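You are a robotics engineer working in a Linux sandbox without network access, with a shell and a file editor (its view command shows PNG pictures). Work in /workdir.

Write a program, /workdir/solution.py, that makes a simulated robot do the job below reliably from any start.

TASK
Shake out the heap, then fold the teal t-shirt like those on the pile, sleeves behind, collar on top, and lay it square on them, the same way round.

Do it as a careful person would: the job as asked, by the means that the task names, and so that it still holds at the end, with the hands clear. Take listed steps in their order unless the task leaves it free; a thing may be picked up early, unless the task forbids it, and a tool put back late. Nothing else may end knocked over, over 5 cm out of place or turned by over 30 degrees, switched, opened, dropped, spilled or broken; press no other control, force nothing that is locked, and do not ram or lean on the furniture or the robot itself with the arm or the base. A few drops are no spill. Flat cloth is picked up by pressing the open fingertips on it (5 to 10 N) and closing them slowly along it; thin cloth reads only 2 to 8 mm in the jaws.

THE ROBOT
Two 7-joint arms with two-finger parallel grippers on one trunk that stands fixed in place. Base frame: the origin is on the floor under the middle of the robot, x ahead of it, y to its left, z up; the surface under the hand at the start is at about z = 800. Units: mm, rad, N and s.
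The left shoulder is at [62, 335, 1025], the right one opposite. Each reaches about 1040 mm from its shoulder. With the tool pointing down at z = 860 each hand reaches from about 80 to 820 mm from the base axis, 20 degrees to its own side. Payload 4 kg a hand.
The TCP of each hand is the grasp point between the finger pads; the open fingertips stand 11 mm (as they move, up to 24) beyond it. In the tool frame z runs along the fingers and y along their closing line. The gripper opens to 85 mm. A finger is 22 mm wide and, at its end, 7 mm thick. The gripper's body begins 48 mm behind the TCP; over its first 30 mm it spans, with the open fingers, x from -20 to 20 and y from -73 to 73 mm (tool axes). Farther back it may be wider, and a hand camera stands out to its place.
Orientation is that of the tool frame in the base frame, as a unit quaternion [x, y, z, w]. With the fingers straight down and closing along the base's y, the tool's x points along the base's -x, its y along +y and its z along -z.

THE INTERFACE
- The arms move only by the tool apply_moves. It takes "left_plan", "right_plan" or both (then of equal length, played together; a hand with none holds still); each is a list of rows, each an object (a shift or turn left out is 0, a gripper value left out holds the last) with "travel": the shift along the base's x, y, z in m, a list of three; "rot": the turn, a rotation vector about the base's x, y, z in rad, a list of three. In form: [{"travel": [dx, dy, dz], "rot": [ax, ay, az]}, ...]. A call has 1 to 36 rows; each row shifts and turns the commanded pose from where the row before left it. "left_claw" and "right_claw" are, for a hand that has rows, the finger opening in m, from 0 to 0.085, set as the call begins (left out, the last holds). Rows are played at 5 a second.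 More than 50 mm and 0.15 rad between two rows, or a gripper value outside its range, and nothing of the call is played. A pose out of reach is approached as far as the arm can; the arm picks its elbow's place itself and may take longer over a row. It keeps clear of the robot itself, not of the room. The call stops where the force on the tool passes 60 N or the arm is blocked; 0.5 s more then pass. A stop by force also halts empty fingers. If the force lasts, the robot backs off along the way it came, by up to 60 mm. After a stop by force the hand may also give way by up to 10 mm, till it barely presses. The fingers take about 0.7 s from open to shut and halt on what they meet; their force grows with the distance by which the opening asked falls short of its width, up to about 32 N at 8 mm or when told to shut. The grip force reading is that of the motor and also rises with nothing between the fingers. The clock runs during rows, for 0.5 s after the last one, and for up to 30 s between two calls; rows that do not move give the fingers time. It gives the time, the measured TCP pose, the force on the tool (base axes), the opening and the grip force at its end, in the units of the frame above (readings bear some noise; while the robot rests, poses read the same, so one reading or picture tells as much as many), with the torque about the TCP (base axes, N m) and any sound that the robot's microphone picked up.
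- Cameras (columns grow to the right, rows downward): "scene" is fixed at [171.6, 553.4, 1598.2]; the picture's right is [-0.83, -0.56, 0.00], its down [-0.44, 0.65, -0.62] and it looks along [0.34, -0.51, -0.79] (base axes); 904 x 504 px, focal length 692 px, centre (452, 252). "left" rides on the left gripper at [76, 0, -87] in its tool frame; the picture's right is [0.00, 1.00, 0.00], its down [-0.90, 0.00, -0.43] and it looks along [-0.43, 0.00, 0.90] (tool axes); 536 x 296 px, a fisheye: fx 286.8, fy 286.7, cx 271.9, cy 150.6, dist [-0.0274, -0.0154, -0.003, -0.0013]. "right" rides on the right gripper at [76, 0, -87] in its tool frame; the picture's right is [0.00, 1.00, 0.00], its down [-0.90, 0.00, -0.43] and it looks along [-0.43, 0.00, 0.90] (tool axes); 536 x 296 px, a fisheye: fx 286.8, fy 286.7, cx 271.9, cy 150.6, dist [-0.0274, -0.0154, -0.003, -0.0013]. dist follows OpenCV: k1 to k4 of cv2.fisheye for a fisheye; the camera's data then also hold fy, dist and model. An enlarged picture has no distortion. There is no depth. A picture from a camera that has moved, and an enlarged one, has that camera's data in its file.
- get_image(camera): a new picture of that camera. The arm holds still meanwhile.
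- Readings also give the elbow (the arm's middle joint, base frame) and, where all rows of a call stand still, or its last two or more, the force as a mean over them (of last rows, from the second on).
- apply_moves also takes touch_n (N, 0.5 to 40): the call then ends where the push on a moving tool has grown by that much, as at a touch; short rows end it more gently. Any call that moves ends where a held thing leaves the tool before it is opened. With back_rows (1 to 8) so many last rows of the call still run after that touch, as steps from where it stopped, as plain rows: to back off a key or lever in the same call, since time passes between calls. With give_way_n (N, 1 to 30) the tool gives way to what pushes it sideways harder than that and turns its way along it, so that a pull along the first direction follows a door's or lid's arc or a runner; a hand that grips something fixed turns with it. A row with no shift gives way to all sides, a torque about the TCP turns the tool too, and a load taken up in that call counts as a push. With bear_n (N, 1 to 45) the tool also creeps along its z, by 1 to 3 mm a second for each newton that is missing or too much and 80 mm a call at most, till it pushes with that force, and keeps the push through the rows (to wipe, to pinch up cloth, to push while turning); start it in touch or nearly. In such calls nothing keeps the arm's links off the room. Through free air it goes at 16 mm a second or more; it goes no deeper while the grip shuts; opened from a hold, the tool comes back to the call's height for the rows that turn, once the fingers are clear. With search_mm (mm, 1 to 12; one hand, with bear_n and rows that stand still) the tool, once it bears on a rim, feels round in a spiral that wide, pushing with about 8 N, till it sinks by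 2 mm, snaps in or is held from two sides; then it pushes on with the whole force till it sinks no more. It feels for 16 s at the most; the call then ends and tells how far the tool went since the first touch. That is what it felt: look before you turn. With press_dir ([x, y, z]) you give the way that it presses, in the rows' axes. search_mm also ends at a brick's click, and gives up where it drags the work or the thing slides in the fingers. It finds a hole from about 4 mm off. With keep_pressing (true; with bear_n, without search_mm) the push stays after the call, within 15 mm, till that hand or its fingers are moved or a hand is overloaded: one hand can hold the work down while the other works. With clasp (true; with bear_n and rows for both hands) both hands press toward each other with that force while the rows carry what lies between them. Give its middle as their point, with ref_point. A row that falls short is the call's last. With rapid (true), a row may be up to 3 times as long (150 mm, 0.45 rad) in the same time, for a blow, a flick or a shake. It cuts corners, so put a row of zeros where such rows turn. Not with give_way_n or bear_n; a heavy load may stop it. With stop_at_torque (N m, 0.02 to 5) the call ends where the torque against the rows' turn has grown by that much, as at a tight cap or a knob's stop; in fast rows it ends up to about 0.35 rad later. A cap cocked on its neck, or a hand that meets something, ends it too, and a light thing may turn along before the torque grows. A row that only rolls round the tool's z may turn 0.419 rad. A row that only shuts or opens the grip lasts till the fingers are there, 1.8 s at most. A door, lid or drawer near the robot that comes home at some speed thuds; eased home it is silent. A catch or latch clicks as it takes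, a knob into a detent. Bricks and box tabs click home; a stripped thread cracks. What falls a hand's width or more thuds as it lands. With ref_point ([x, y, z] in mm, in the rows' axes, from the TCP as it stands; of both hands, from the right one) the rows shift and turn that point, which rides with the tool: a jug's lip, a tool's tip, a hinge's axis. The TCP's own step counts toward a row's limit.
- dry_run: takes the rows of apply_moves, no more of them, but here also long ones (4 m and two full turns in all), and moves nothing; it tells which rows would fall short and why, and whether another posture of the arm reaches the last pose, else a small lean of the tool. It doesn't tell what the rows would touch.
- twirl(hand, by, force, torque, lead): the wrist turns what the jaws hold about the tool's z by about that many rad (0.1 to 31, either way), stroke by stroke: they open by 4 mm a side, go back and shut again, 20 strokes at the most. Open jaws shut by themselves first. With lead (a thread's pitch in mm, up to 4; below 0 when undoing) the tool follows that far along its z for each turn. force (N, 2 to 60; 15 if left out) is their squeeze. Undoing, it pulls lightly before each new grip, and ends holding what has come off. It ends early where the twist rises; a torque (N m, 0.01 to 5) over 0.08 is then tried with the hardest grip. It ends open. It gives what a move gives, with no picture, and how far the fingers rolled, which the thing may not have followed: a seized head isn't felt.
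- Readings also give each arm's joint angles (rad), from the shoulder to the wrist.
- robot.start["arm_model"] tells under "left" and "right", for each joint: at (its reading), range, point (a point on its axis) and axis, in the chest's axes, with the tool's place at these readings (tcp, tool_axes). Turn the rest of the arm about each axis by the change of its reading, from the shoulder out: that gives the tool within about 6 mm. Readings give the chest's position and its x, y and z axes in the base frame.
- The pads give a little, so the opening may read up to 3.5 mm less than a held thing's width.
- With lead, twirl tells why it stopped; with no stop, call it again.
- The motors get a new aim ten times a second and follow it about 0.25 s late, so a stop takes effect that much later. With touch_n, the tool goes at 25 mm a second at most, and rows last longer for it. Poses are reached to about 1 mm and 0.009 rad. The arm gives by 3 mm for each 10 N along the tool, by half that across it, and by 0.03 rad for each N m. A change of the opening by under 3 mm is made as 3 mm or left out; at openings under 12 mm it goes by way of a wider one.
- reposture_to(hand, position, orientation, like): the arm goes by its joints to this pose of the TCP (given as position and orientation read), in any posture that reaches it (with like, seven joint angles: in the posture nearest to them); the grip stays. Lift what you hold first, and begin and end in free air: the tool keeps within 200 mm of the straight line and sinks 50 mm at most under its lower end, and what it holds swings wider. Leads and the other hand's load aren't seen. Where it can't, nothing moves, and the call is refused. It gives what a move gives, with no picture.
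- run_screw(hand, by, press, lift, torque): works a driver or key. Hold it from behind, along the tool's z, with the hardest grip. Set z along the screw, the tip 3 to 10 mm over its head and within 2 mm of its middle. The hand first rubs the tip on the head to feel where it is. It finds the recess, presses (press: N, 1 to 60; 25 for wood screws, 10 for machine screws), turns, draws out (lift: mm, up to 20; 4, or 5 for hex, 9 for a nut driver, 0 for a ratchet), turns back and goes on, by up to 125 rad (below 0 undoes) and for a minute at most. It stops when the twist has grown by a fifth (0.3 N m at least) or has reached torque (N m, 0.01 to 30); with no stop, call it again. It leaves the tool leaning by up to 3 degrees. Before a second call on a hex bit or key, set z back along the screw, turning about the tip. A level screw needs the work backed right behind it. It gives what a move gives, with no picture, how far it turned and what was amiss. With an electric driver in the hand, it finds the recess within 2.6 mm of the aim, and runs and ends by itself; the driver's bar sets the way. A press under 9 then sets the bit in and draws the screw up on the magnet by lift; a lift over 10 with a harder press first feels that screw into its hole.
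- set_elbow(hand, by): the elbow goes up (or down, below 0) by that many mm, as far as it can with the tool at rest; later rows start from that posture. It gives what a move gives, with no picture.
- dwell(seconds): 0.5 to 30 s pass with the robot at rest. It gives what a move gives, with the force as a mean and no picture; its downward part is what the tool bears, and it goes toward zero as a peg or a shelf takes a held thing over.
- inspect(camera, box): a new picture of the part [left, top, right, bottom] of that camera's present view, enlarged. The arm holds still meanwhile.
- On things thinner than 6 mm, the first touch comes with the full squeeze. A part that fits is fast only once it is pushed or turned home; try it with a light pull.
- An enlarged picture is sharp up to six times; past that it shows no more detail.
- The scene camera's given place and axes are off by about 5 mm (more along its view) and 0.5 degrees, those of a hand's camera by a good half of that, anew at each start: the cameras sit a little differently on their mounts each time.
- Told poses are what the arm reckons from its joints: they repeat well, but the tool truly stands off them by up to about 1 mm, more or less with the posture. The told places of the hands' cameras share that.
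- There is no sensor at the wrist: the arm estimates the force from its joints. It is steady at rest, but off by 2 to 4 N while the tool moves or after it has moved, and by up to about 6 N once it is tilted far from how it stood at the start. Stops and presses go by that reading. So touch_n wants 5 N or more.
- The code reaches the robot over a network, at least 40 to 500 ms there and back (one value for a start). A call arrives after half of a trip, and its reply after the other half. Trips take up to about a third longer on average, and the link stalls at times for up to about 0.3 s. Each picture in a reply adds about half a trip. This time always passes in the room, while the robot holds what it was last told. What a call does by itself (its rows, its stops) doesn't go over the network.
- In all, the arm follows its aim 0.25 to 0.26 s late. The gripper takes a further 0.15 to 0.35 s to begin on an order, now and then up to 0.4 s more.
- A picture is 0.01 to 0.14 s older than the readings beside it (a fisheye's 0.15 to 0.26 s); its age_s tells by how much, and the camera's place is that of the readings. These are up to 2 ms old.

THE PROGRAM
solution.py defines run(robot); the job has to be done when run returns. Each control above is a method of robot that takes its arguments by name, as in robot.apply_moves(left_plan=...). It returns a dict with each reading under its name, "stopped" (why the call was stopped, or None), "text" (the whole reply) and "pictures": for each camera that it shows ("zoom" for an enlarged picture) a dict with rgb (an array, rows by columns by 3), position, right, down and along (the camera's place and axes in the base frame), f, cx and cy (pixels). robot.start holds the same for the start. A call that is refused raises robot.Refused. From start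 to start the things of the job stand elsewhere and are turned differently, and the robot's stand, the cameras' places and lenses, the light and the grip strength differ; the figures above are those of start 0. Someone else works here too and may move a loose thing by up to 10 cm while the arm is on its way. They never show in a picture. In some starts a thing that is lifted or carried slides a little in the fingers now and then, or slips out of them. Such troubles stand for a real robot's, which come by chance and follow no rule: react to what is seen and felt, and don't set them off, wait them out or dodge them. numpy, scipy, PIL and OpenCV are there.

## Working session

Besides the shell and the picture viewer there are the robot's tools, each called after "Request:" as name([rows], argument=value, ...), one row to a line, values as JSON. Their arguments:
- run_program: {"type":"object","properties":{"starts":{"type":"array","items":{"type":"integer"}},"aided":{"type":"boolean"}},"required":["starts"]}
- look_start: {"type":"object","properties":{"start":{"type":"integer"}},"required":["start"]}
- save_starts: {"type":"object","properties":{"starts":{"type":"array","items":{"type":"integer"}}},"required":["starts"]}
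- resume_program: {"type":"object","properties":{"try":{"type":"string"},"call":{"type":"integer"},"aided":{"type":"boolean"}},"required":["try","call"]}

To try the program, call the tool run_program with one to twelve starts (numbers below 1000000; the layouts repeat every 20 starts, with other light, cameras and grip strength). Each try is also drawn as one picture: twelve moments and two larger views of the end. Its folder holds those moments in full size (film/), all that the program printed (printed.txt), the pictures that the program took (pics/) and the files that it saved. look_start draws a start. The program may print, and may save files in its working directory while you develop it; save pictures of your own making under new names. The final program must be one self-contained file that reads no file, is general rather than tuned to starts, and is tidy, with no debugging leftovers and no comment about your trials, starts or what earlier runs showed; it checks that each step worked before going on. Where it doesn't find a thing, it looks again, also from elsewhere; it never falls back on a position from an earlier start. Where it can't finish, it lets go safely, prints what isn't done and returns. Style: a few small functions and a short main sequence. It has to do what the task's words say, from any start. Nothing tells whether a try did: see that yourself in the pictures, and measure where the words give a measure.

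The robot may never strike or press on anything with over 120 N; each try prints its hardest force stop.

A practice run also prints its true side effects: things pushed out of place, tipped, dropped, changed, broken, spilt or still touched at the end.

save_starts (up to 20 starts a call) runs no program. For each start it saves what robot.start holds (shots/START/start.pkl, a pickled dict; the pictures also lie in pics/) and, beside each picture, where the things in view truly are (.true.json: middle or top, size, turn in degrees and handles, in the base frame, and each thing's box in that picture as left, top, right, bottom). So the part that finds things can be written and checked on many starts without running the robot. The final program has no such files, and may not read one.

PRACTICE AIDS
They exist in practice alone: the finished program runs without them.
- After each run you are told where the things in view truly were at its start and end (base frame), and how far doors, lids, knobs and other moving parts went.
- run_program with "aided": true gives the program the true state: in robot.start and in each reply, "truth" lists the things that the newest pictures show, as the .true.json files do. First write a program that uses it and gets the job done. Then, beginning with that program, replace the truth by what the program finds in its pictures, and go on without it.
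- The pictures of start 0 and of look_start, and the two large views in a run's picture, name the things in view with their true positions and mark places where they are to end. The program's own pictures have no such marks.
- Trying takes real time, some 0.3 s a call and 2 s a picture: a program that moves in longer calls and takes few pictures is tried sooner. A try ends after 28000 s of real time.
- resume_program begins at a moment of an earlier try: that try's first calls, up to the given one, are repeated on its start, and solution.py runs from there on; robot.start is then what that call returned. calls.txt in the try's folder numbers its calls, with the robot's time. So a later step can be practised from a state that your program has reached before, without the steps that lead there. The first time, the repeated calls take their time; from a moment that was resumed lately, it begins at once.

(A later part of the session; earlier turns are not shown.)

```bash
cd /workdir && grep -n "def lay_on_pile" -A45 dev/sol007.py; cat dev/t6.py; cat dev/geo.py
```

```text
562:def lay_on_pile(arms, shirt, pose, pile, halved):
563-    centre, turn, top = pile
564-    bite, opening = (P["bite2"], P["op2"])
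565-    arms.pinch(dict(zip(HANDS, end_grips(shirt, pose, 1, bite, opening)[::-1])), opening, turn=-90, above=15)
566-    (x, y, z), span, now = between(arms)
567-    at = lambda ahead, up: (*(centre + ahead * heading(turn)), top + up, turn)
568-    if halved:
569-        carry_pair(arms, span, [(x, y + 50, z + 100, now), (x - 20, y + 130, z + 210, now), (x - 40, y + 130, z + 320, now)])
570-        debug_view(arms)
571-        carry_pair(arms, span, [(440, 60, top + 290, turn), at(-105, 270)])
572-        debug_view(arms)
573-        carry_pair(arms, span, [at(-105, 205), at(-50, 170), at(30, 105), at(80, 50), at(100, 18)], SLOW)
574-    else:
575-        carry_pair(arms, span, [(x, y + 60, z + 130, now), (x - 20, y + 170, z + 300, now), (x - 50, y + 200, z + 460, now)])
576-        debug_view(arms)
577-        carry_pair(arms, span, [(480, 60, top + 440, turn), at(60, 430)])
578-        arms.stay(HANDS, 3)
579-        debug_view(arms)
580-        carry_pair(arms, span, [at(60, 385), at(-115, 205)], SLOW)
581-        debug_view(arms)
582-        carry_pair(arms, span, [at(-50, 170), at(30, 105), at(80, 50), at(100, 18)], SLOW)
583-    debug_view(arms)
584-    arms.let_go(HANDS, opening)
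585-
586-
587-def put_down(arms):
588-    """Empty the hands over the table, whatever has gone wrong."""
589-    high = [hand for hand in HANDS if arms.holds(hand) and (arms.pose(hand)[2] > TABLE + 40 or arms.pose(hand)[1] < -20)]
590-    arms.let_go([hand for hand in HANDS if hand not in high[-1:]])
591-    if high:
592-        hang_and_drag(arms, high[-1])
593-        arms.let_go(high[-1:])
594-
595-
596-def fold_and_stack(arms):
597-    shirt, pose = lay_flat(arms, look(arms))
598-    close_view(arms)
599-    fold_side(arms, shirt, pose, 1, (94, 94))
600-    shirt = look(arms); close_view(arms)
601-    log("EDGE", side_edge(shirt, pose, 1), side_edge(shirt, pose, -1))
602-    fold_side(arms, shirt, pose, -1, (94, 94))
603-    shirt = look(arms); close_view(arms)
604-    log("EDGE", side_edge(shirt, pose, 1), side_edge(shirt, pose, -1))
605-    if P["halved"]:
606-        fold_hem(arms, shirt, pose)
607-        shirt = look(arms); close_view(arms)
import sys,glob,os; sys.path.insert(0,'dev')
from geo import *
T=[]
for s in sys.argv[2].split(','):
    fs=sorted(glob.glob(f'runs/{sys.argv[1]}_start{s}/pics/*zoom.png'))
    for f in fs:
        p=load(f); c=p['position']
        if c[1]<-100 and p['f']>400:
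            im=ortho(p,865,x=(c[0]-135,c[0]+185),y=(c[1]-150,c[1]+150),s=0.7).copy()
            cv2.putText(im,s+':'+os.path.basename(f)[:3],(5,20),0,0.7,(255,255,255),2); T.append(im[:450,:420])
while len(T)%4: T.append(T[0]*0)
save('pics/v.png',np.vstack([np.hstack(T[i:i+4]) for i in range(0,len(T),4)]))
import numpy as np, cv2, json, pickle
def project(pic, P):
    d=np.asarray(P,float)-np.asarray(pic['position'])
    x,y,z=d@np.asarray(pic['right']),d@np.asarray(pic['down']),d@np.asarray(pic['along'])
    if pic.get('model')=='fisheye':
        r=np.hypot(x,y)+1e-9; t=np.arctan2(r,z); k=pic['dist']
        td=t*(1+k[0]*t**2+k[1]*t**4+k[2]*t**6+k[3]*t**8)
        td=np.where(t<1.3,td,50)
        return np.stack([pic['cx']+pic['f']*td*x/r,pic['cy']+pic['fy']*td*y/r],-1)
    z=np.where(z>1,z,1e-3)
    return np.stack([pic['cx']+pic['f']*x/z,pic['cy']+pic['f']*y/z],-1)
def ray(pic,uv):
    uv=np.asarray(uv,float)
    x=(uv[...,0]-pic['cx'])/pic['f']; y=(uv[...,1]-pic['cy'])/pic.get('fy',pic['f'])
    if pic.get('model')=='fisheye':
        td=np.hypot(x,y)+1e-9; t=td.copy(); k=pic['dist']
        for _ in range(12): t=td/(1+k[0]*t**2+k[1]*t**4+k[2]*t**6+k[3]*t**8)
        x,y,z=np.sin(t)*x/td,np.sin(t)*y/td,np.cos(t)
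    else: z=np.ones_like(x)
    d=x[...,None]*np.asarray(pic['right'])+y[...,None]*np.asarray(pic['down'])+z[...,None]*np.asarray(pic['along'])
    return d/np.linalg.norm(d,axis=-1,keepdims=True)
def onplane(pic,uv,z=800):
    d=ray(pic,uv); p=np.asarray(pic['position'])
    return p+d*((z-p[2])/d[...,2])[...,None]
def ortho(pic,z=800,x=(150,1000),y=(-800,800),s=1.0):
    X,Y=np.meshgrid(np.arange(x[1],x[0],-s),np.arange(y[1],y[0],-s),indexing='ij')
    uv=project(pic,np.stack([X,Y,np.full_like(X,z)],-1)).astype(np.float32)
    return cv2.remap(pic['rgb'],uv[...,0],uv[...,1],cv2.INTER_LINEAR)
def grid(im,x=(150,1000),y=(-800,800),s=1.0,step=100):
    im=im.copy()
    for gx in range(-2000,2000,step):
        r=int((x[1]-gx)/s)
        if 0<=r<im.shape[0]: cv2.line(im,(0,r),(im.shape[1],r),(255,255,255),1); cv2.putText(im,str(gx),(2,r-2),0,0.4,(255,255,0),1)
    for gy in range(-2000,2000,step):
        c=int((y[1]-gy)/s)
        if 0<=c<im.shape[1]: cv2.line(im,(c,0),(c,im.shape[0]),(255,255,255),1); cv2.putText(im,str(gy),(c+2,12),0,0.4,(255,255,0),1)
    return im
def load(path):
    p=json.load(open(path.replace('.png','.json')))
    p={k:(np.array(v) if isinstance(v,list) else v) for k,v in p.items()}
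    p['rgb']=cv2.imread(path)[...,::-1].copy(); return p
def save(name,im): cv2.imwrite(name,np.ascontiguousarray(im[...,::-1]))
def tri(pics,uvs):
    A=np.zeros((3,3));b=np.zeros(3)
    for p,u in zip(pics,uvs):
        d=ray(p,u);M=np.eye(3)-np.outer(d,d);A+=M;b+=M@p['position']
    return np.linalg.solve(A,b)
```

```bash
cd /workdir && for d in runs/00[4-9]_* runs/010_*; do echo -n "$d: "; head -1 $d/log.txt | cut -c1-200; grep -c lay_on_pile $d/log.txt; done 2>/dev/null; cat dev/e7.py; grep -n "halved" runs/*/solution.py | head -30
```

```text
runs/004_start1: #1 t=8.4 w=7 repostu get_ready<<module> L[423, 342, 1062] f[-1, 1, 1] o85.2 R[420, -250, 1180] f[0, 1, -1] o85.2  
0
runs/004_start10: #1 t=8.5 w=8 repostu get_ready<<module> L[410, 357, 1126] f[2, 0, -1] o85.3 R[420, -250, 1180] f[1, 2, -1] o85.3  
0
runs/004_start16: #1 t=8.3 w=8 repostu get_ready<<module> L[478, 406, 1046] f[0, 0, 0] o85.2 R[419, -250, 1180] f[1, 0, 0] o85.2  
0
runs/005_start0: 0 {'force': 7, 'op': 40, 'bite': 28, 'bite2': 32, 'hold': 130, 'taut': 0, 'half': 90, 'diag': 1.0}
0
runs/005_start1: 1 {'force': 7, 'op': 40, 'bite': 28, 'bite2': 32, 'hold': 165, 'taut': 0, 'half': 90, 'diag': 1.0}
0
runs/005_start10: 10 {'force': 7, 'op': 30, 'bite': 20, 'bite2': 24, 'hold': 165, 'taut': 0, 'half': 90, 'diag': 0.0}
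0
runs/005_start11: 11 {'force': 7, 'op': 30, 'bite': 20, 'bite2': 24, 'hold': 200, 'taut': 0, 'half': 90, 'diag': 0.0}
0
runs/005_start2: 2 {'force': 7, 'op': 40, 'bite': 28, 'bite2': 32, 'hold': 200, 'taut': 0, 'half': 90, 'diag': 1.0}
0
runs/005_start3: 3 {'force': 7, 'op': 40, 'bite': 28, 'bite2': 32, 'hold': 130, 'taut': 0, 'half': 90, 'diag': 0.0}
0
runs/005_start4: 4 {'force': 7, 'op': 40, 'bite': 28, 'bite2': 32, 'hold': 165, 'taut': 0, 'half': 90, 'diag': 0.0}
0
runs/005_start5: 5 {'force': 7, 'op': 40, 'bite': 28, 'bite2': 32, 'hold': 200, 'taut': 0, 'half': 90, 'diag': 0.0}
0
runs/005_start6: 6 {'force': 7, 'op': 30, 'bite': 20, 'bite2': 24, 'hold': 130, 'taut': 0, 'half': 90, 'diag': 1.0}
0
runs/005_start7: 7 {'force': 7, 'op': 30, 'bite': 20, 'bite2': 24, 'hold': 165, 'taut': 0, 'half': 90, 'diag': 1.0}
0
runs/005_start8: 8 {'force': 7, 'op': 30, 'bite': 20, 'bite2': 24, 'hold': 200, 'taut': 0, 'half': 90, 'diag': 1.0}
0
runs/005_start9: 9 {'force': 7, 'op': 30, 'bite': 20, 'bite2': 24, 'hold': 130, 'taut': 0, 'half': 90, 'diag': 0.0}
0
runs/006_start0: #1 t=8.4 w=6 repostu get_ready<air L[456, 431, 1090, 0, 0, 180] f[-1, 0, 0] o85.2 R[420, -250, 1180, 25, 0, 0] f[1, 0, 1] o85.2  
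0
runs/006_start1: #1 t=8.4 w=7 repostu get_ready<air L[423, 342, 1062, 0, 0, 180] f[-1, 1, 1] o85.2 R[420, -250, 1180, 25, 0, 0] f[0, 1, -1] o85.2  
28
runs/006_start11: #1 t=8.3 w=7 repostu get_ready<air L[451, 436, 1067, 0, 0, 180] f[-1, -2, 0] o85.3 R[420, -250, 1180, 25, 0, 0] f[1, 2, 0] o85.3  
28
runs/007_start0: 0 {'force': 7, 'op': 40, 'bite': 28, 'bite1': 24, 'op1': 40, 'bite2': 34, 'op2': 46, 'hold': 165, 'taut': 0, 'endbite': 28, 'span': 360, 'fit': 0.945, 'slack': 10, 'inset': 22, 'diag': 0.0, 'short': 1
0
runs/007_start1: 1 {'force': 7, 'op': 40, 'bite': 28, 'bite1': 24, 'op1': 40, 'bite2': 34, 'op2': 46, 'hold': 165, 'taut': 0, 'endbite': 28, 'span': 360, 'fit': 0.945, 'slack': 10, 'inset': 22, 'diag': 0.0, 'short': 1
11
runs/007_start10: 10 {'force': 7, 'op': 30, 'bite': 20, 'bite1': 20, 'op1': 30, 'bite2': 26, 'op2': 40, 'hold': 165, 'taut': 0, 'endbite': 28, 'span': 360, 'fit': 0.945, 'slack': 10, 'inset': 22, 'diag': 1.0, 'short': 
0
runs/007_start11: 11 {'force': 7, 'op': 30, 'bite': 20, 'bite1': 20, 'op1': 30, 'bite2': 26, 'op2': 40, 'hold': 165, 'taut': 0, 'endbite': 28, 'span': 360, 'fit': 0.945, 'slack': 10, 'inset': 22, 'diag': 1.0, 'short': 
14
runs/007_start2: 2 {'force': 7, 'op': 40, 'bite': 28, 'bite1': 24, 'op1': 40, 'bite2': 34, 'op2': 46, 'hold': 165, 'taut': 0, 'endbite': 28, 'span': 360, 'fit': 0.945, 'slack': 10, 'inset': 22, 'diag': 0.0, 'short': 1
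0
runs/007_start3: 3 {'force': 7, 'op': 40, 'bite': 28, 'bite1': 24, 'op1': 40, 'bite2': 34, 'op2': 46, 'hold': 165, 'taut': 0, 'endbite': 28, 'span': 360, 'fit': 0.945, 'slack': 10, 'inset': 22, 'diag': 1.0, 'short': 1
11
runs/007_start4: 4 {'force': 7, 'op': 40, 'bite': 28, 'bite1': 24, 'op1': 40, 'bite2': 34, 'op2': 46, 'hold': 165, 'taut': 0, 'endbite': 28, 'span': 360, 'fit': 0.945, 'slack': 10, 'inset': 22, 'diag': 1.0, 'short': 1
0
runs/007_start5: 5 {'force': 7, 'op': 40, 'bite': 28, 'bite1': 24, 'op1': 40, 'bite2': 34, 'op2': 46, 'hold': 165, 'taut': 0, 'endbite': 28, 'span': 360, 'fit': 0.945, 'slack': 10, 'inset': 22, 'diag': 1.0, 'short': 1
14
runs/007_start6: 6 {'force': 7, 'op': 30, 'bite': 20, 'bite1': 20, 'op1': 30, 'bite2': 26, 'op2': 40, 'hold': 165, 'taut': 0, 'endbite': 28, 'span': 360, 'fit': 0.945, 'slack': 10, 'inset': 22, 'diag': 0.0, 'short': 1
0
runs/007_start7: 7 {'force': 7, 'op': 30, 'bite': 20, 'bite1': 20, 'op1': 30, 'bite2': 26, 'op2': 40, 'hold': 165, 'taut': 0, 'endbite': 28, 'span': 360, 'fit': 0.945, 'slack': 10, 'inset': 22, 'diag': 0.0, 'short': 1
0
runs/007_start8: 8 {'force': 7, 'op': 30, 'bite': 20, 'bite1': 20, 'op1': 30, 'bite2': 26, 'op2': 40, 'hold': 165, 'taut': 0, 'endbite': 28, 'span': 360, 'fit': 0.945, 'slack': 10, 'inset': 22, 'diag': 0.0, 'short': 1
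0
runs/007_start9: 9 {'force': 7, 'op': 30, 'bite': 20, 'bite1': 20, 'op1': 30, 'bite2': 26, 'op2': 40, 'hold': 165, 'taut': 0, 'endbite': 28, 'span': 360, 'fit': 0.945, 'slack': 10, 'inset': 22, 'diag': 1.0, 'short': 1
0
runs/008_start1: runs/009_start3: runs/010_start0: 1 {'cap': 400, 'force': 7, 'op': 40, 'bite': 28, 'bite1': 24, 'bite2': 34, 'op2': 44, 'hold': 165, 'taut': 0, 'fit': 0.945, 'slack': 32, 'inset': 20, 'diag': 1.0, 'roll': 0, 'wipe': 0, 'length': 229, 
0
runs/010_start1: 0 {'cap': 400, 'force': 7, 'op': 40, 'bite': 28, 'bite1': 24, 'bite2': 34, 'op2': 44, 'hold': 165, 'taut': 0, 'fit': 0.945, 'slack': 32, 'inset': 20, 'diag': 0.0, 'roll': 0, 'wipe': 0, 'length': 229, 
11
runs/010_start11: 6 {'cap': 400, 'force': 7, 'op': 40, 'bite': 28, 'bite1': 24, 'bite2': 44, 'op2': 54, 'hold': 165, 'taut': 0, 'fit': 0.945, 'slack': 32, 'inset': 20, 'diag': 0.0, 'roll': 12, 'wipe': 30, 'length': 229
0
runs/010_start13: 8 {'cap': 400, 'force': 7, 'op': 40, 'bite': 28, 'bite1': 24, 'bite2': 34, 'op2': 44, 'hold': 165, 'taut': 0, 'fit': 0.945, 'slack': 32, 'inset': 20, 'diag': 0.0, 'roll': 0, 'wipe': 30, 'length': 229,
0
runs/010_start14: 11 {'cap': 400, 'force': 7, 'op': 40, 'bite': 28, 'bite1': 24, 'bite2': 34, 'op2': 44, 'hold': 165, 'taut': 0, 'fit': 0.945, 'slack': 32, 'inset': 20, 'diag': 1.0, 'roll': 12, 'wipe': 30, 'length': 22
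0
runs/010_start2: 2 {'cap': 400, 'force': 7, 'op': 40, 'bite': 28, 'bite1': 24, 'bite2': 34, 'op2': 44, 'hold': 165, 'taut': 0, 'fit': 0.945, 'slack': 32, 'inset': 20, 'diag': 0.0, 'roll': 12, 'wipe': 0, 'length': 229,
0
runs/010_start3: 3 {'cap': 400, 'force': 7, 'op': 40, 'bite': 28, 'bite1': 24, 'bite2': 34, 'op2': 44, 'hold': 165, 'taut': 0, 'fit': 0.945, 'slack': 32, 'inset': 20, 'diag': 1.0, 'roll': 12, 'wipe': 0, 'length': 229,
0
runs/010_start4: 4 {'cap': 400, 'force': 7, 'op': 40, 'bite': 28, 'bite1': 24, 'bite2': 44, 'op2': 54, 'hold': 165, 'taut': 0, 'fit': 0.945, 'slack': 32, 'inset': 20, 'diag': 0.0, 'roll': 0, 'wipe': 30, 'length': 229,
0
runs/010_start5: 5 {'cap': 400, 'force': 7, 'op': 40, 'bite': 28, 'bite1': 24, 'bite2': 44, 'op2': 54, 'hold': 165, 'taut': 0, 'fit': 0.945, 'slack': 32, 'inset': 20, 'diag': 1.0, 'roll': 0, 'wipe': 30, 'length': 229,
0
runs/010_start6: 7 {'cap': 400, 'force': 7, 'op': 40, 'bite': 28, 'bite1': 24, 'bite2': 44, 'op2': 54, 'hold': 165, 'taut': 0, 'fit': 0.945, 'slack': 32, 'inset': 20, 'diag': 1.0, 'roll': 12, 'wipe': 30, 'length': 229
0
runs/010_start7: 9 {'cap': 400, 'force': 7, 'op': 40, 'bite': 28, 'bite1': 24, 'bite2': 34, 'op2': 44, 'hold': 165, 'taut': 0, 'fit': 0.945, 'slack': 32, 'inset': 20, 'diag': 1.0, 'roll': 0, 'wipe': 30, 'length': 229,
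0
runs/010_start8: 10 {'cap': 400, 'force': 7, 'op': 40, 'bite': 28, 'bite1': 24, 'bite2': 34, 'op2': 44, 'hold': 165, 'taut': 0, 'fit': 0.945, 'slack': 32, 'inset': 20, 'diag': 0.0, 'roll': 12, 'wipe': 30, 'length': 22
10

PICKS=[dict(zip(("opening","inside","roll","force","steps","follow"),v)) for v in [(62,26,0,7,1,0),(70,30,10,7,1,0),(80,35,0,7,1,0),(56,24,14,7,1,0),(70,30,10,10,3,0),(56,24,0,10,3,1)]]
def run(robot):
    k=ORDER.index(layout_of(robot))
    P.update(cap=390, picks=(PICKS*2)[k%6:k%6+4], **[dict(release=50,wipe=0),dict(release=50,wipe=50),dict(release=30,wipe=30)][(k+k//6)%3])
    log(k,P)
    try: main(Arms(robot))
    except Exception: log(traceback.format_exc())
ORDER=[1,0,2,3,4,5,11,6,13,7,8,14]
runs/006_start0/solution.py:558:def lay_on_pile(arms, shirt, pose, pile, halved):
runs/006_start0/solution.py:564:    if halved:
runs/006_start0/solution.py:601:    if P["halved"]:
runs/006_start0/solution.py:604:    lay_on_pile(arms, shirt, pose, find_pile(arms), P["halved"])
runs/006_start0/solution.py:620:P = dict(force=7, op=40, bite=28, bite1=24, op1=40, bite2=34, op2=46, hold=165, taut=0, endbite=28, span=360, fit=0.945, slack=10, inset=22, diag=0.0, short=10, halved=True)
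runs/006_start1/solution.py:558:def lay_on_pile(arms, shirt, pose, pile, halved):
runs/006_start1/solution.py:564:    if halved:
runs/006_start1/solution.py:601:    if P["halved"]:
runs/006_start1/solution.py:604:    lay_on_pile(arms, shirt, pose, find_pile(arms), P["halved"])
runs/006_start1/solution.py:620:P = dict(force=7, op=40, bite=28, bite1=24, op1=40, bite2=34, op2=46, hold=165, taut=0, endbite=28, span=360, fit=0.945, slack=10, inset=22, diag=0.0, short=10, halved=True)
runs/006_start11/solution.py:558:def lay_on_pile(arms, shirt, pose, pile, halved):
runs/006_start11/solution.py:564:    if halved:
runs/006_start11/solution.py:601:    if P["halved"]:
runs/006_start11/solution.py:604:    lay_on_pile(arms, shirt, pose, find_pile(arms), P["halved"])
runs/006_start11/solution.py:620:P = dict(force=7, op=40, bite=28, bite1=24, op1=40, bite2=34, op2=46, hold=165, taut=0, endbite=28, span=360, fit=0.945, slack=10, inset=22, diag=0.0, short=10, halved=True)
runs/007_start0/solution.py:562:def lay_on_pile(arms, shirt, pose, pile, halved):
runs/007_start0/solution.py:568:    if halved:
runs/007_start0/solution.py:605:    if P["halved"]:
runs/007_start0/solution.py:608:    lay_on_pile(arms, shirt, pose, find_pile(arms), P["halved"])
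runs/007_start0/solution.py:624:P = dict(force=7, op=40, bite=28, bite1=24, op1=40, bite2=34, op2=46, hold=165, taut=0, endbite=28, span=360, fit=0.945, slack=10, inset=22, diag=0.0, short=10, halved=True)
runs/007_start0/solution.py:661:    P.update(halved=k%3!=2, diag=[0.0,1.0][(k//3)%2], **[dict(op=40,bite=28,op1=40,bite1=24,op2=46,bite2=34),dict(op=30,bite=20,op1=30,bite1=20,op2=40,bite2=26)][(k//6)%2])
runs/007_start1/solution.py:562:def lay_on_pile(arms, shirt, pose, pile, halved):
runs/007_start1/solution.py:568:    if halved:
runs/007_start1/solution.py:605:    if P["halved"]:
runs/007_start1/solution.py:608:    lay_on_pile(arms, shirt, pose, find_pile(arms), P["halved"])
runs/007_start1/solution.py:624:P = dict(force=7, op=40, bite=28, bite1=24, op1=40, bite2=34, op2=46, hold=165, taut=0, endbite=28, span=360, fit=0.945, slack=10, inset=22, diag=0.0, short=10, halved=True)
runs/007_start1/solution.py:661:    P.update(halved=k%3!=2, diag=[0.0,1.0][(k//3)%2], **[dict(op=40,bite=28,op1=40,bite1=24,op2=46,bite2=34),dict(op=30,bite=20,op1=30,bite1=20,op2=40,bite2=26)][(k//6)%2])
runs/007_start10/solution.py:562:def lay_on_pile(arms, shirt, pose, pile, halved):
runs/007_start10/solution.py:568:    if halved:
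runs/007_start10/solution.py:605:    if P["halved"]:
```

```bash
cd /workdir && python3 dev/t6.py 012 10,11,13,16,17,18 && cp pics/v.png pics/v1.png && python3 dev/t6.py 011 0,5,1,3,4,6,7,8,11,13,14,2; cat runs/011_start0/printed.txt; grep TRUTH runs/011_start0/log.txt | tail -3
```

```text
   TRUTH {'own_corners': [[492.0, -193.0, 878.0], [489.0, -282.0, 875.0], [454.0, -228.0, 856.0], [425.0, -272.0, 853.0]], 'neck': [476.0, -232.0, 874.0], 'lies_open': 0.25, 'top_z': 896.0, 'corners': [[321.0, -327.0, 868.0], [488.0, -353.0, 862.0], [500.0, -147.0, 859.0], [345.0, -150.0, 854.0]]}
   TRUTH {'own_corners': [[528.0, -193.0, 866.0], [518.0, -284.0, 862.0], [458.0, -230.0, 857.0], [425.0, -272.0, 853.0]], 'neck': [527.0, -251.0, 854.0], 'lies_open': 0.28, 'top_z': 887.0, 'corners': [[320.0, -327.0, 864.0], [522.0, -347.0, 853.0], [542.0, -163.0, 860.0], [348.0, -150.0, 856.0]]}
   TRUTH {'own_corners': [[528.0, -193.0, 866.0], [518.0, -284.0, 862.0], [458.0, -230.0, 857.0], [425.0, -272.0, 853.0]], 'neck': [527.0, -251.0, 854.0], 'lies_open': 0.28, 'top_z': 887.0, 'corners': [[320.0, -327.0, 864.0], [522.0, -347.0, 853.0], [542.0, -163.0, 860.0], [348.0, -150.0, 856.0]]}
```

View /workdir/pics/v1.png

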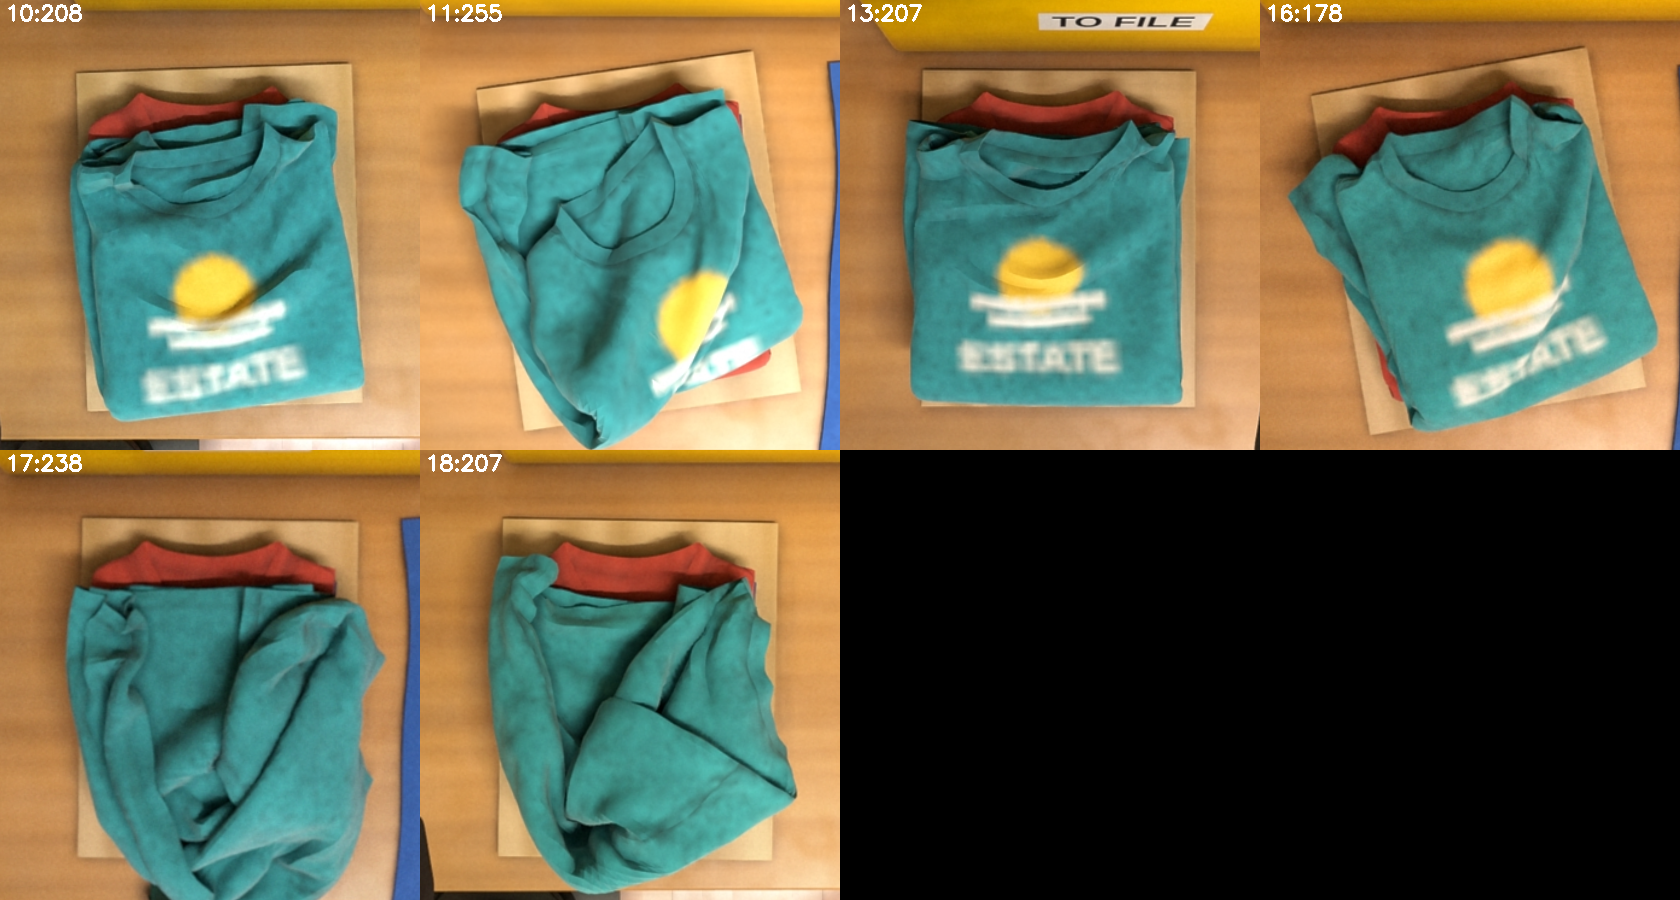

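View /workdir/runs/007_start5/film.png

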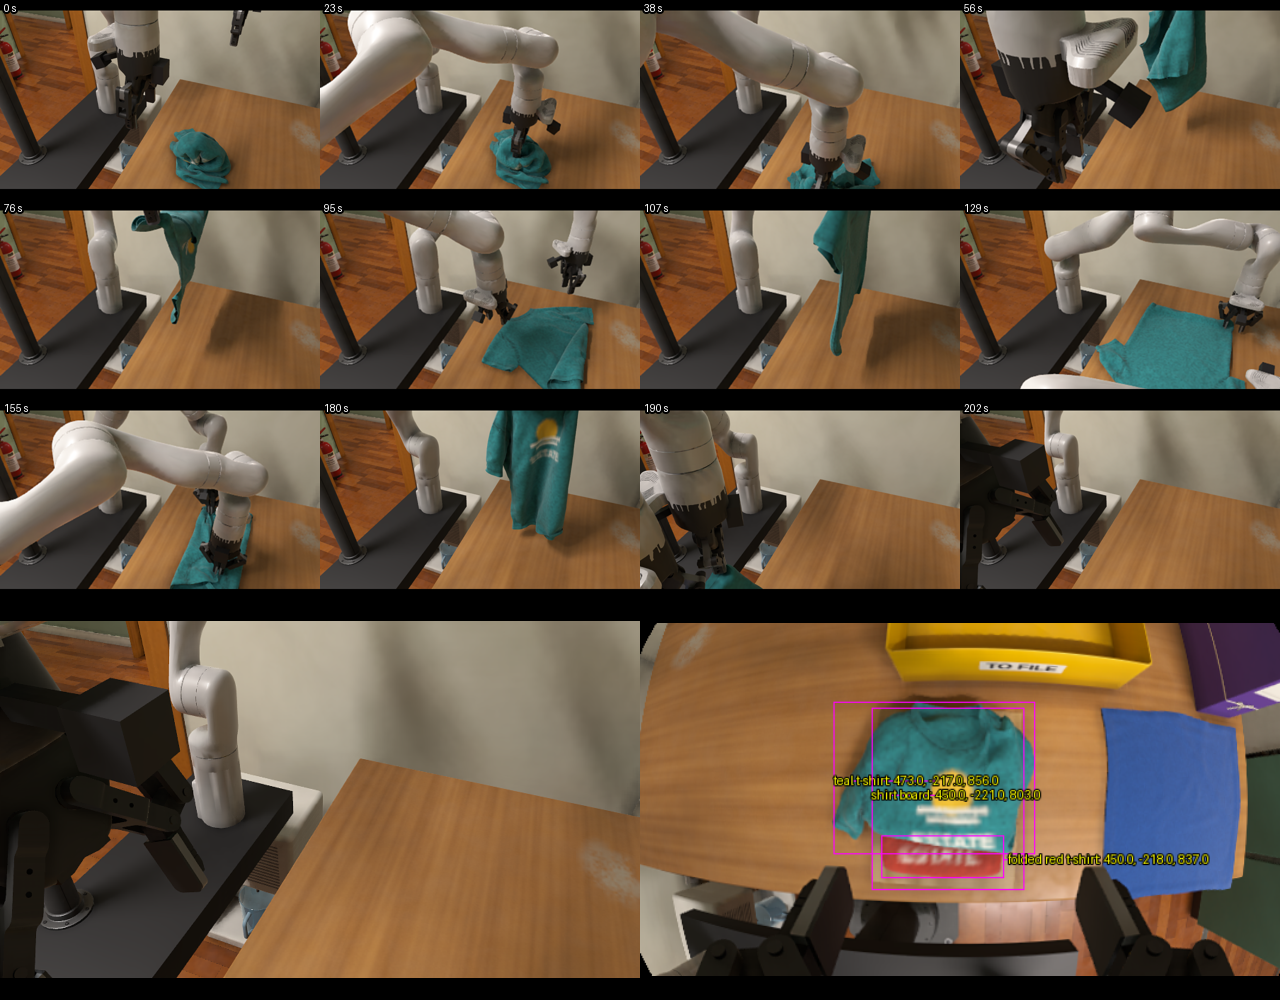

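```bash
cd /workdir && grep -v '^      q' runs/007_start5/log.txt | tail -32 | cut -c1-260; ls runs/007_start5/pics | tail -20; ls runs/007_start11/pics | tail -20
```

```text
EDGE [75.631975   78.09042492] [ 97.5927869  109.38111164]
#77 t=162.6 w=1467 apply_m reach<find_pile L[390, 230, 1310, 25, 0, 0] f[0, 1, 0] o85.1 R[419, -180, 1180, 25, 0, 0] f[-1, -1, 0] o85.1  
#79 t=163.7 w=1471 inspect picture<find_pile L[390, 230, 1310, 25, 0, 0] f[0, 1, -1] o85.1 R[420, -180, 1180, 25, 0, 0] f[-2, -1, 0] o85.1  
   TRUTH {'own_corners': [[457.0, 406.0, 830.0], [566.0, 415.0, 824.0], [539.0, 75.0, 814.0], [558.0, 102.0, 818.0]], 'neck': [510.0, 0.0, 804.0], 'lies_open': 0.51, 'top_z': 832.0, 'corners': [[438.0, 419.0, 802.0], [431.0, 8.0, 803.0], [598.0, 6.0, 807.0], [
#80 t=165.5 w=1472 apply_m reach<find_pile L[390, 229, 1310, 25, 0, 0] f[2, 2, -1] o85.1 R[420, -320, 1180, 25, 0, 0] f[0, 0, 0] o85.1  
#82 t=166.6 w=1475 inspect picture<find_pile L[391, 229, 1310, 25, 0, 0] f[1, 2, 0] o85.1 R[420, -320, 1180, 25, 0, 0] f[0, 1, 0] o85.1  
   TRUTH {'own_corners': [[457.0, 406.0, 830.0], [566.0, 415.0, 824.0], [539.0, 75.0, 814.0], [558.0, 102.0, 818.0]], 'neck': [510.0, 0.0, 804.0], 'lies_open': 0.51, 'top_z': 832.0, 'corners': [[438.0, 419.0, 802.0], [431.0, 8.0, 803.0], [598.0, 6.0, 807.0], [
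PILE [ 443. -218.] -1.2 844 [217. 181.]
#83 t=169.7 w=1479 apply_m reach<pinch L[463, -1, 894, 18, -19, -47] f[2, -2, 0] o46.2 R[570, 8, 889, 0, 0, 42] f[0, -1, -1] o46.2  
#84 t=170.9 w=1483 apply_m pinch<lay_on_pile L[463, -1, 820, 18, -19, -47] f[3, 0, 1] o45.9 R[570, 7, 816, 0, 0, 43] f[-1, 0, 1] o46.2  
#85 t=173.1 w=1503 apply_m pinch<lay_on_pile L[463, -2, 808, 18, -19, -47] f[2, 0, 0] o45.9 R[570, 8, 801, 0, 0, 43] f[-1, -2, 6] o46.2  
#86 t=176.5 w=1552 apply_m pinch<lay_on_pile L[464, -2, 807, 18, -19, -48] f[3, 0, 7] o1.9 R[569, 9, 804, 0, 0, 43] f[-3, 0, 8] o3.3  
#87 t=179.7 w=1600 apply_m carry_pair<lay_on_pile L[412, 198, 1261, 24, -9, -48] f[4, 0, -1] o1.9 R[519, 208, 1261, 27, 32, 42] f[-3, 1, -1] o3.0  
#88 t=179.7 w=1602 get_ima debug_view<lay_on_pile L[412, 198, 1261, 24, -9, -48] f[4, 0, -1] o1.9 R[519, 208, 1261, 27, 32, 42] f[-3, 1, -1] o3.0  
   TRUTH {'own_corners': [[438.0, 229.0, 842.0], [544.0, 262.0, 887.0], [464.0, 280.0, 1184.0], [359.0, 205.0, 1071.0]], 'neck': [462.0, 193.0, 1256.0], 'lies_open': 0.12, 'top_z': 1285.0, 'corners': [[355.0, 189.0, 1065.0], [579.0, 186.0, 898.0], [583.0, 227.
#89 t=184.7 w=1660 apply_m carry_pair<lay_on_pile L[505, -167, 1275, 25, -29, -144] f[3, -1, -1] o1.9 R[503, -273, 1275, 16, 2, -54] f[-1, 1, 0] o2.2  
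#90 t=186.6 w=1676 apply_m lay_on_pile<fold_and_stack L[505, -165, 1275, 25, -29, -144] f[2, -3, -1] o1.9 R[503, -272, 1275, 16, 2, -54] f[-1, 2, -1] o2.2  
#91 t=186.6 w=1678 get_ima debug_view<lay_on_pile L[505, -165, 1275, 25, -29, -144] f[2, -3, -1] o1.9 R[503, -272, 1275, 16, 2, -54] f[-1, 2, -1] o2.2  
   TRUTH {'own_corners': [[553.0, -185.0, 855.0], [558.0, -281.0, 882.0], [566.0, -224.0, 1175.0], [482.0, -139.0, 1085.0]], 'neck': [496.0, -213.0, 1273.0], 'lies_open': 0.11, 'top_z': 1290.0, 'corners': [[476.0, -133.0, 1085.0], [516.0, -339.0, 898.0], [547.
#92 t=189.9 w=1716 apply_m carry_pair<lay_on_pile L[329, -163, 1050, 0, 0, -144] f[1, -1, 1] o1.9 R[328, -268, 1050, 0, 0, -54] f[-1, 1, 0] o2.2  
#93 t=189.9 w=1718 get_ima debug_view<lay_on_pile L[329, -163, 1050, 0, 0, -144] f[1, -1, 1] o1.9 R[328, -268, 1050, 0, 0, -54] f[-1, 1, 0] o2.2  
   TRUTH {'own_corners': [[554.0, -185.0, 850.0], [560.0, -270.0, 849.0], [388.0, -218.0, 946.0], [314.0, -126.0, 861.0]], 'neck': [319.0, -209.0, 1048.0], 'lies_open': 0.35, 'top_z': 1064.0, 'corners': [[305.0, -123.0, 885.0], [330.0, -295.0, 1050.0], [570.0,
#94 t=193.8 w=1778 apply_m carry_pair<lay_on_pile L[545, -167, 864, 3, -3, -145] f[-1, -2, 1] o1.9 R[542, -273, 863, 0, 0, -54] f[-2, 0, 1] o2.2  
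#95 t=193.8 w=1781 get_ima debug_view<lay_on_pile L[545, -167, 864, 3, -3, -145] f[-1, -2, 1] o1.9 R[542, -273, 863, 0, 0, -54] f[-2, 0, 1] o2.2  
   TRUTH {'own_corners': [[555.0, -185.0, 848.0], [563.0, -270.0, 847.0], [470.0, -223.0, 854.0], [416.0, -91.0, 808.0]], 'neck': [532.0, -213.0, 868.0], 'lies_open': 0.28, 'top_z': 891.0, 'corners': [[388.0, -78.0, 827.0], [393.0, -314.0, 875.0], [549.0, -319
#96 t=195.6 w=1808 apply_m let_go<lay_on_pile L[544, -166, 862, 3, -3, -144] f[0, 0, 0] o45.9 R[542, -273, 863, 0, 0, -54] f[0, 0, -1] o46.2  
#97 t=196.6 w=1820 apply_m let_go<lay_on_pile L[545, -167, 932, 5, -6, -145] f[0, 0, 1] o45.9 R[542, -273, 932, 0, 0, -54] f[-2, 0, 0] o46.2  
#98 t=200.4 w=1826 apply_m reach<fold_and_stack L[390, 230, 1310, 25, 0, 0] f[0, -1, -1] o84.7 R[420, -250, 1179, 25, 0, 0] f[0, -1, 0] o85.1  
#100 t=201.5 w=1829 inspect picture<fold_and_stack L[390, 230, 1310, 25, 0, 0] f[0, 0, 0] o84.7 R[420, -250, 1179, 25, 0, 0] f[0, -1, 0] o85.1  
   TRUTH {'own_corners': [[555.0, -186.0, 849.0], [562.0, -273.0, 845.0], [469.0, -225.0, 853.0], [421.0, -87.0, 808.0]], 'neck': [574.0, -231.0, 848.0], 'lies_open': 0.31, 'top_z': 886.0, 'corners': [[382.0, -314.0, 859.0], [546.0, -322.0, 834.0], [559.0, -13
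#101 t=201.5 w=1831 get_ima debug_view<fold_and_stack L[390, 230, 1310, 25, 0, 0] f[0, 0, 0] o84.7 R[420, -250, 1179, 25, 0, 0] f[0, -1, 0] o85.1  
   TRUTH {'own_corners': [[555.0, -186.0, 849.0], [562.0, -273.0, 845.0], [469.0, -225.0, 853.0], [421.0, -87.0, 808.0]], 'neck': [574.0, -231.0, 848.0], 'lies_open': 0.31, 'top_z': 886.0, 'corners': [[382.0, -314.0, 859.0], [546.0, -322.0, 834.0], [559.0, -13
097_zoom.json
097_zoom.png
098_zoom.json
098_zoom.png
102_zoom.json
102_zoom.png
105_zoom.json
105_zoom.png
112_scene.json
112_scene.png
115_scene.json
115_scene.png
117_scene.json
117_scene.png
119_scene.json
119_scene.png
124_zoom.json
124_zoom.png
125_scene.json
125_scene.png
097_zoom.json
097_zoom.png
098_zoom.json
098_zoom.png
101_zoom.json
101_zoom.png
104_zoom.json
104_zoom.png
112_scene.json
112_scene.png
115_scene.json
115_scene.png
117_scene.json
117_scene.png
119_scene.json
119_scene.png
124_zoom.json
124_zoom.png
125_scene.json
125_scene.png
```

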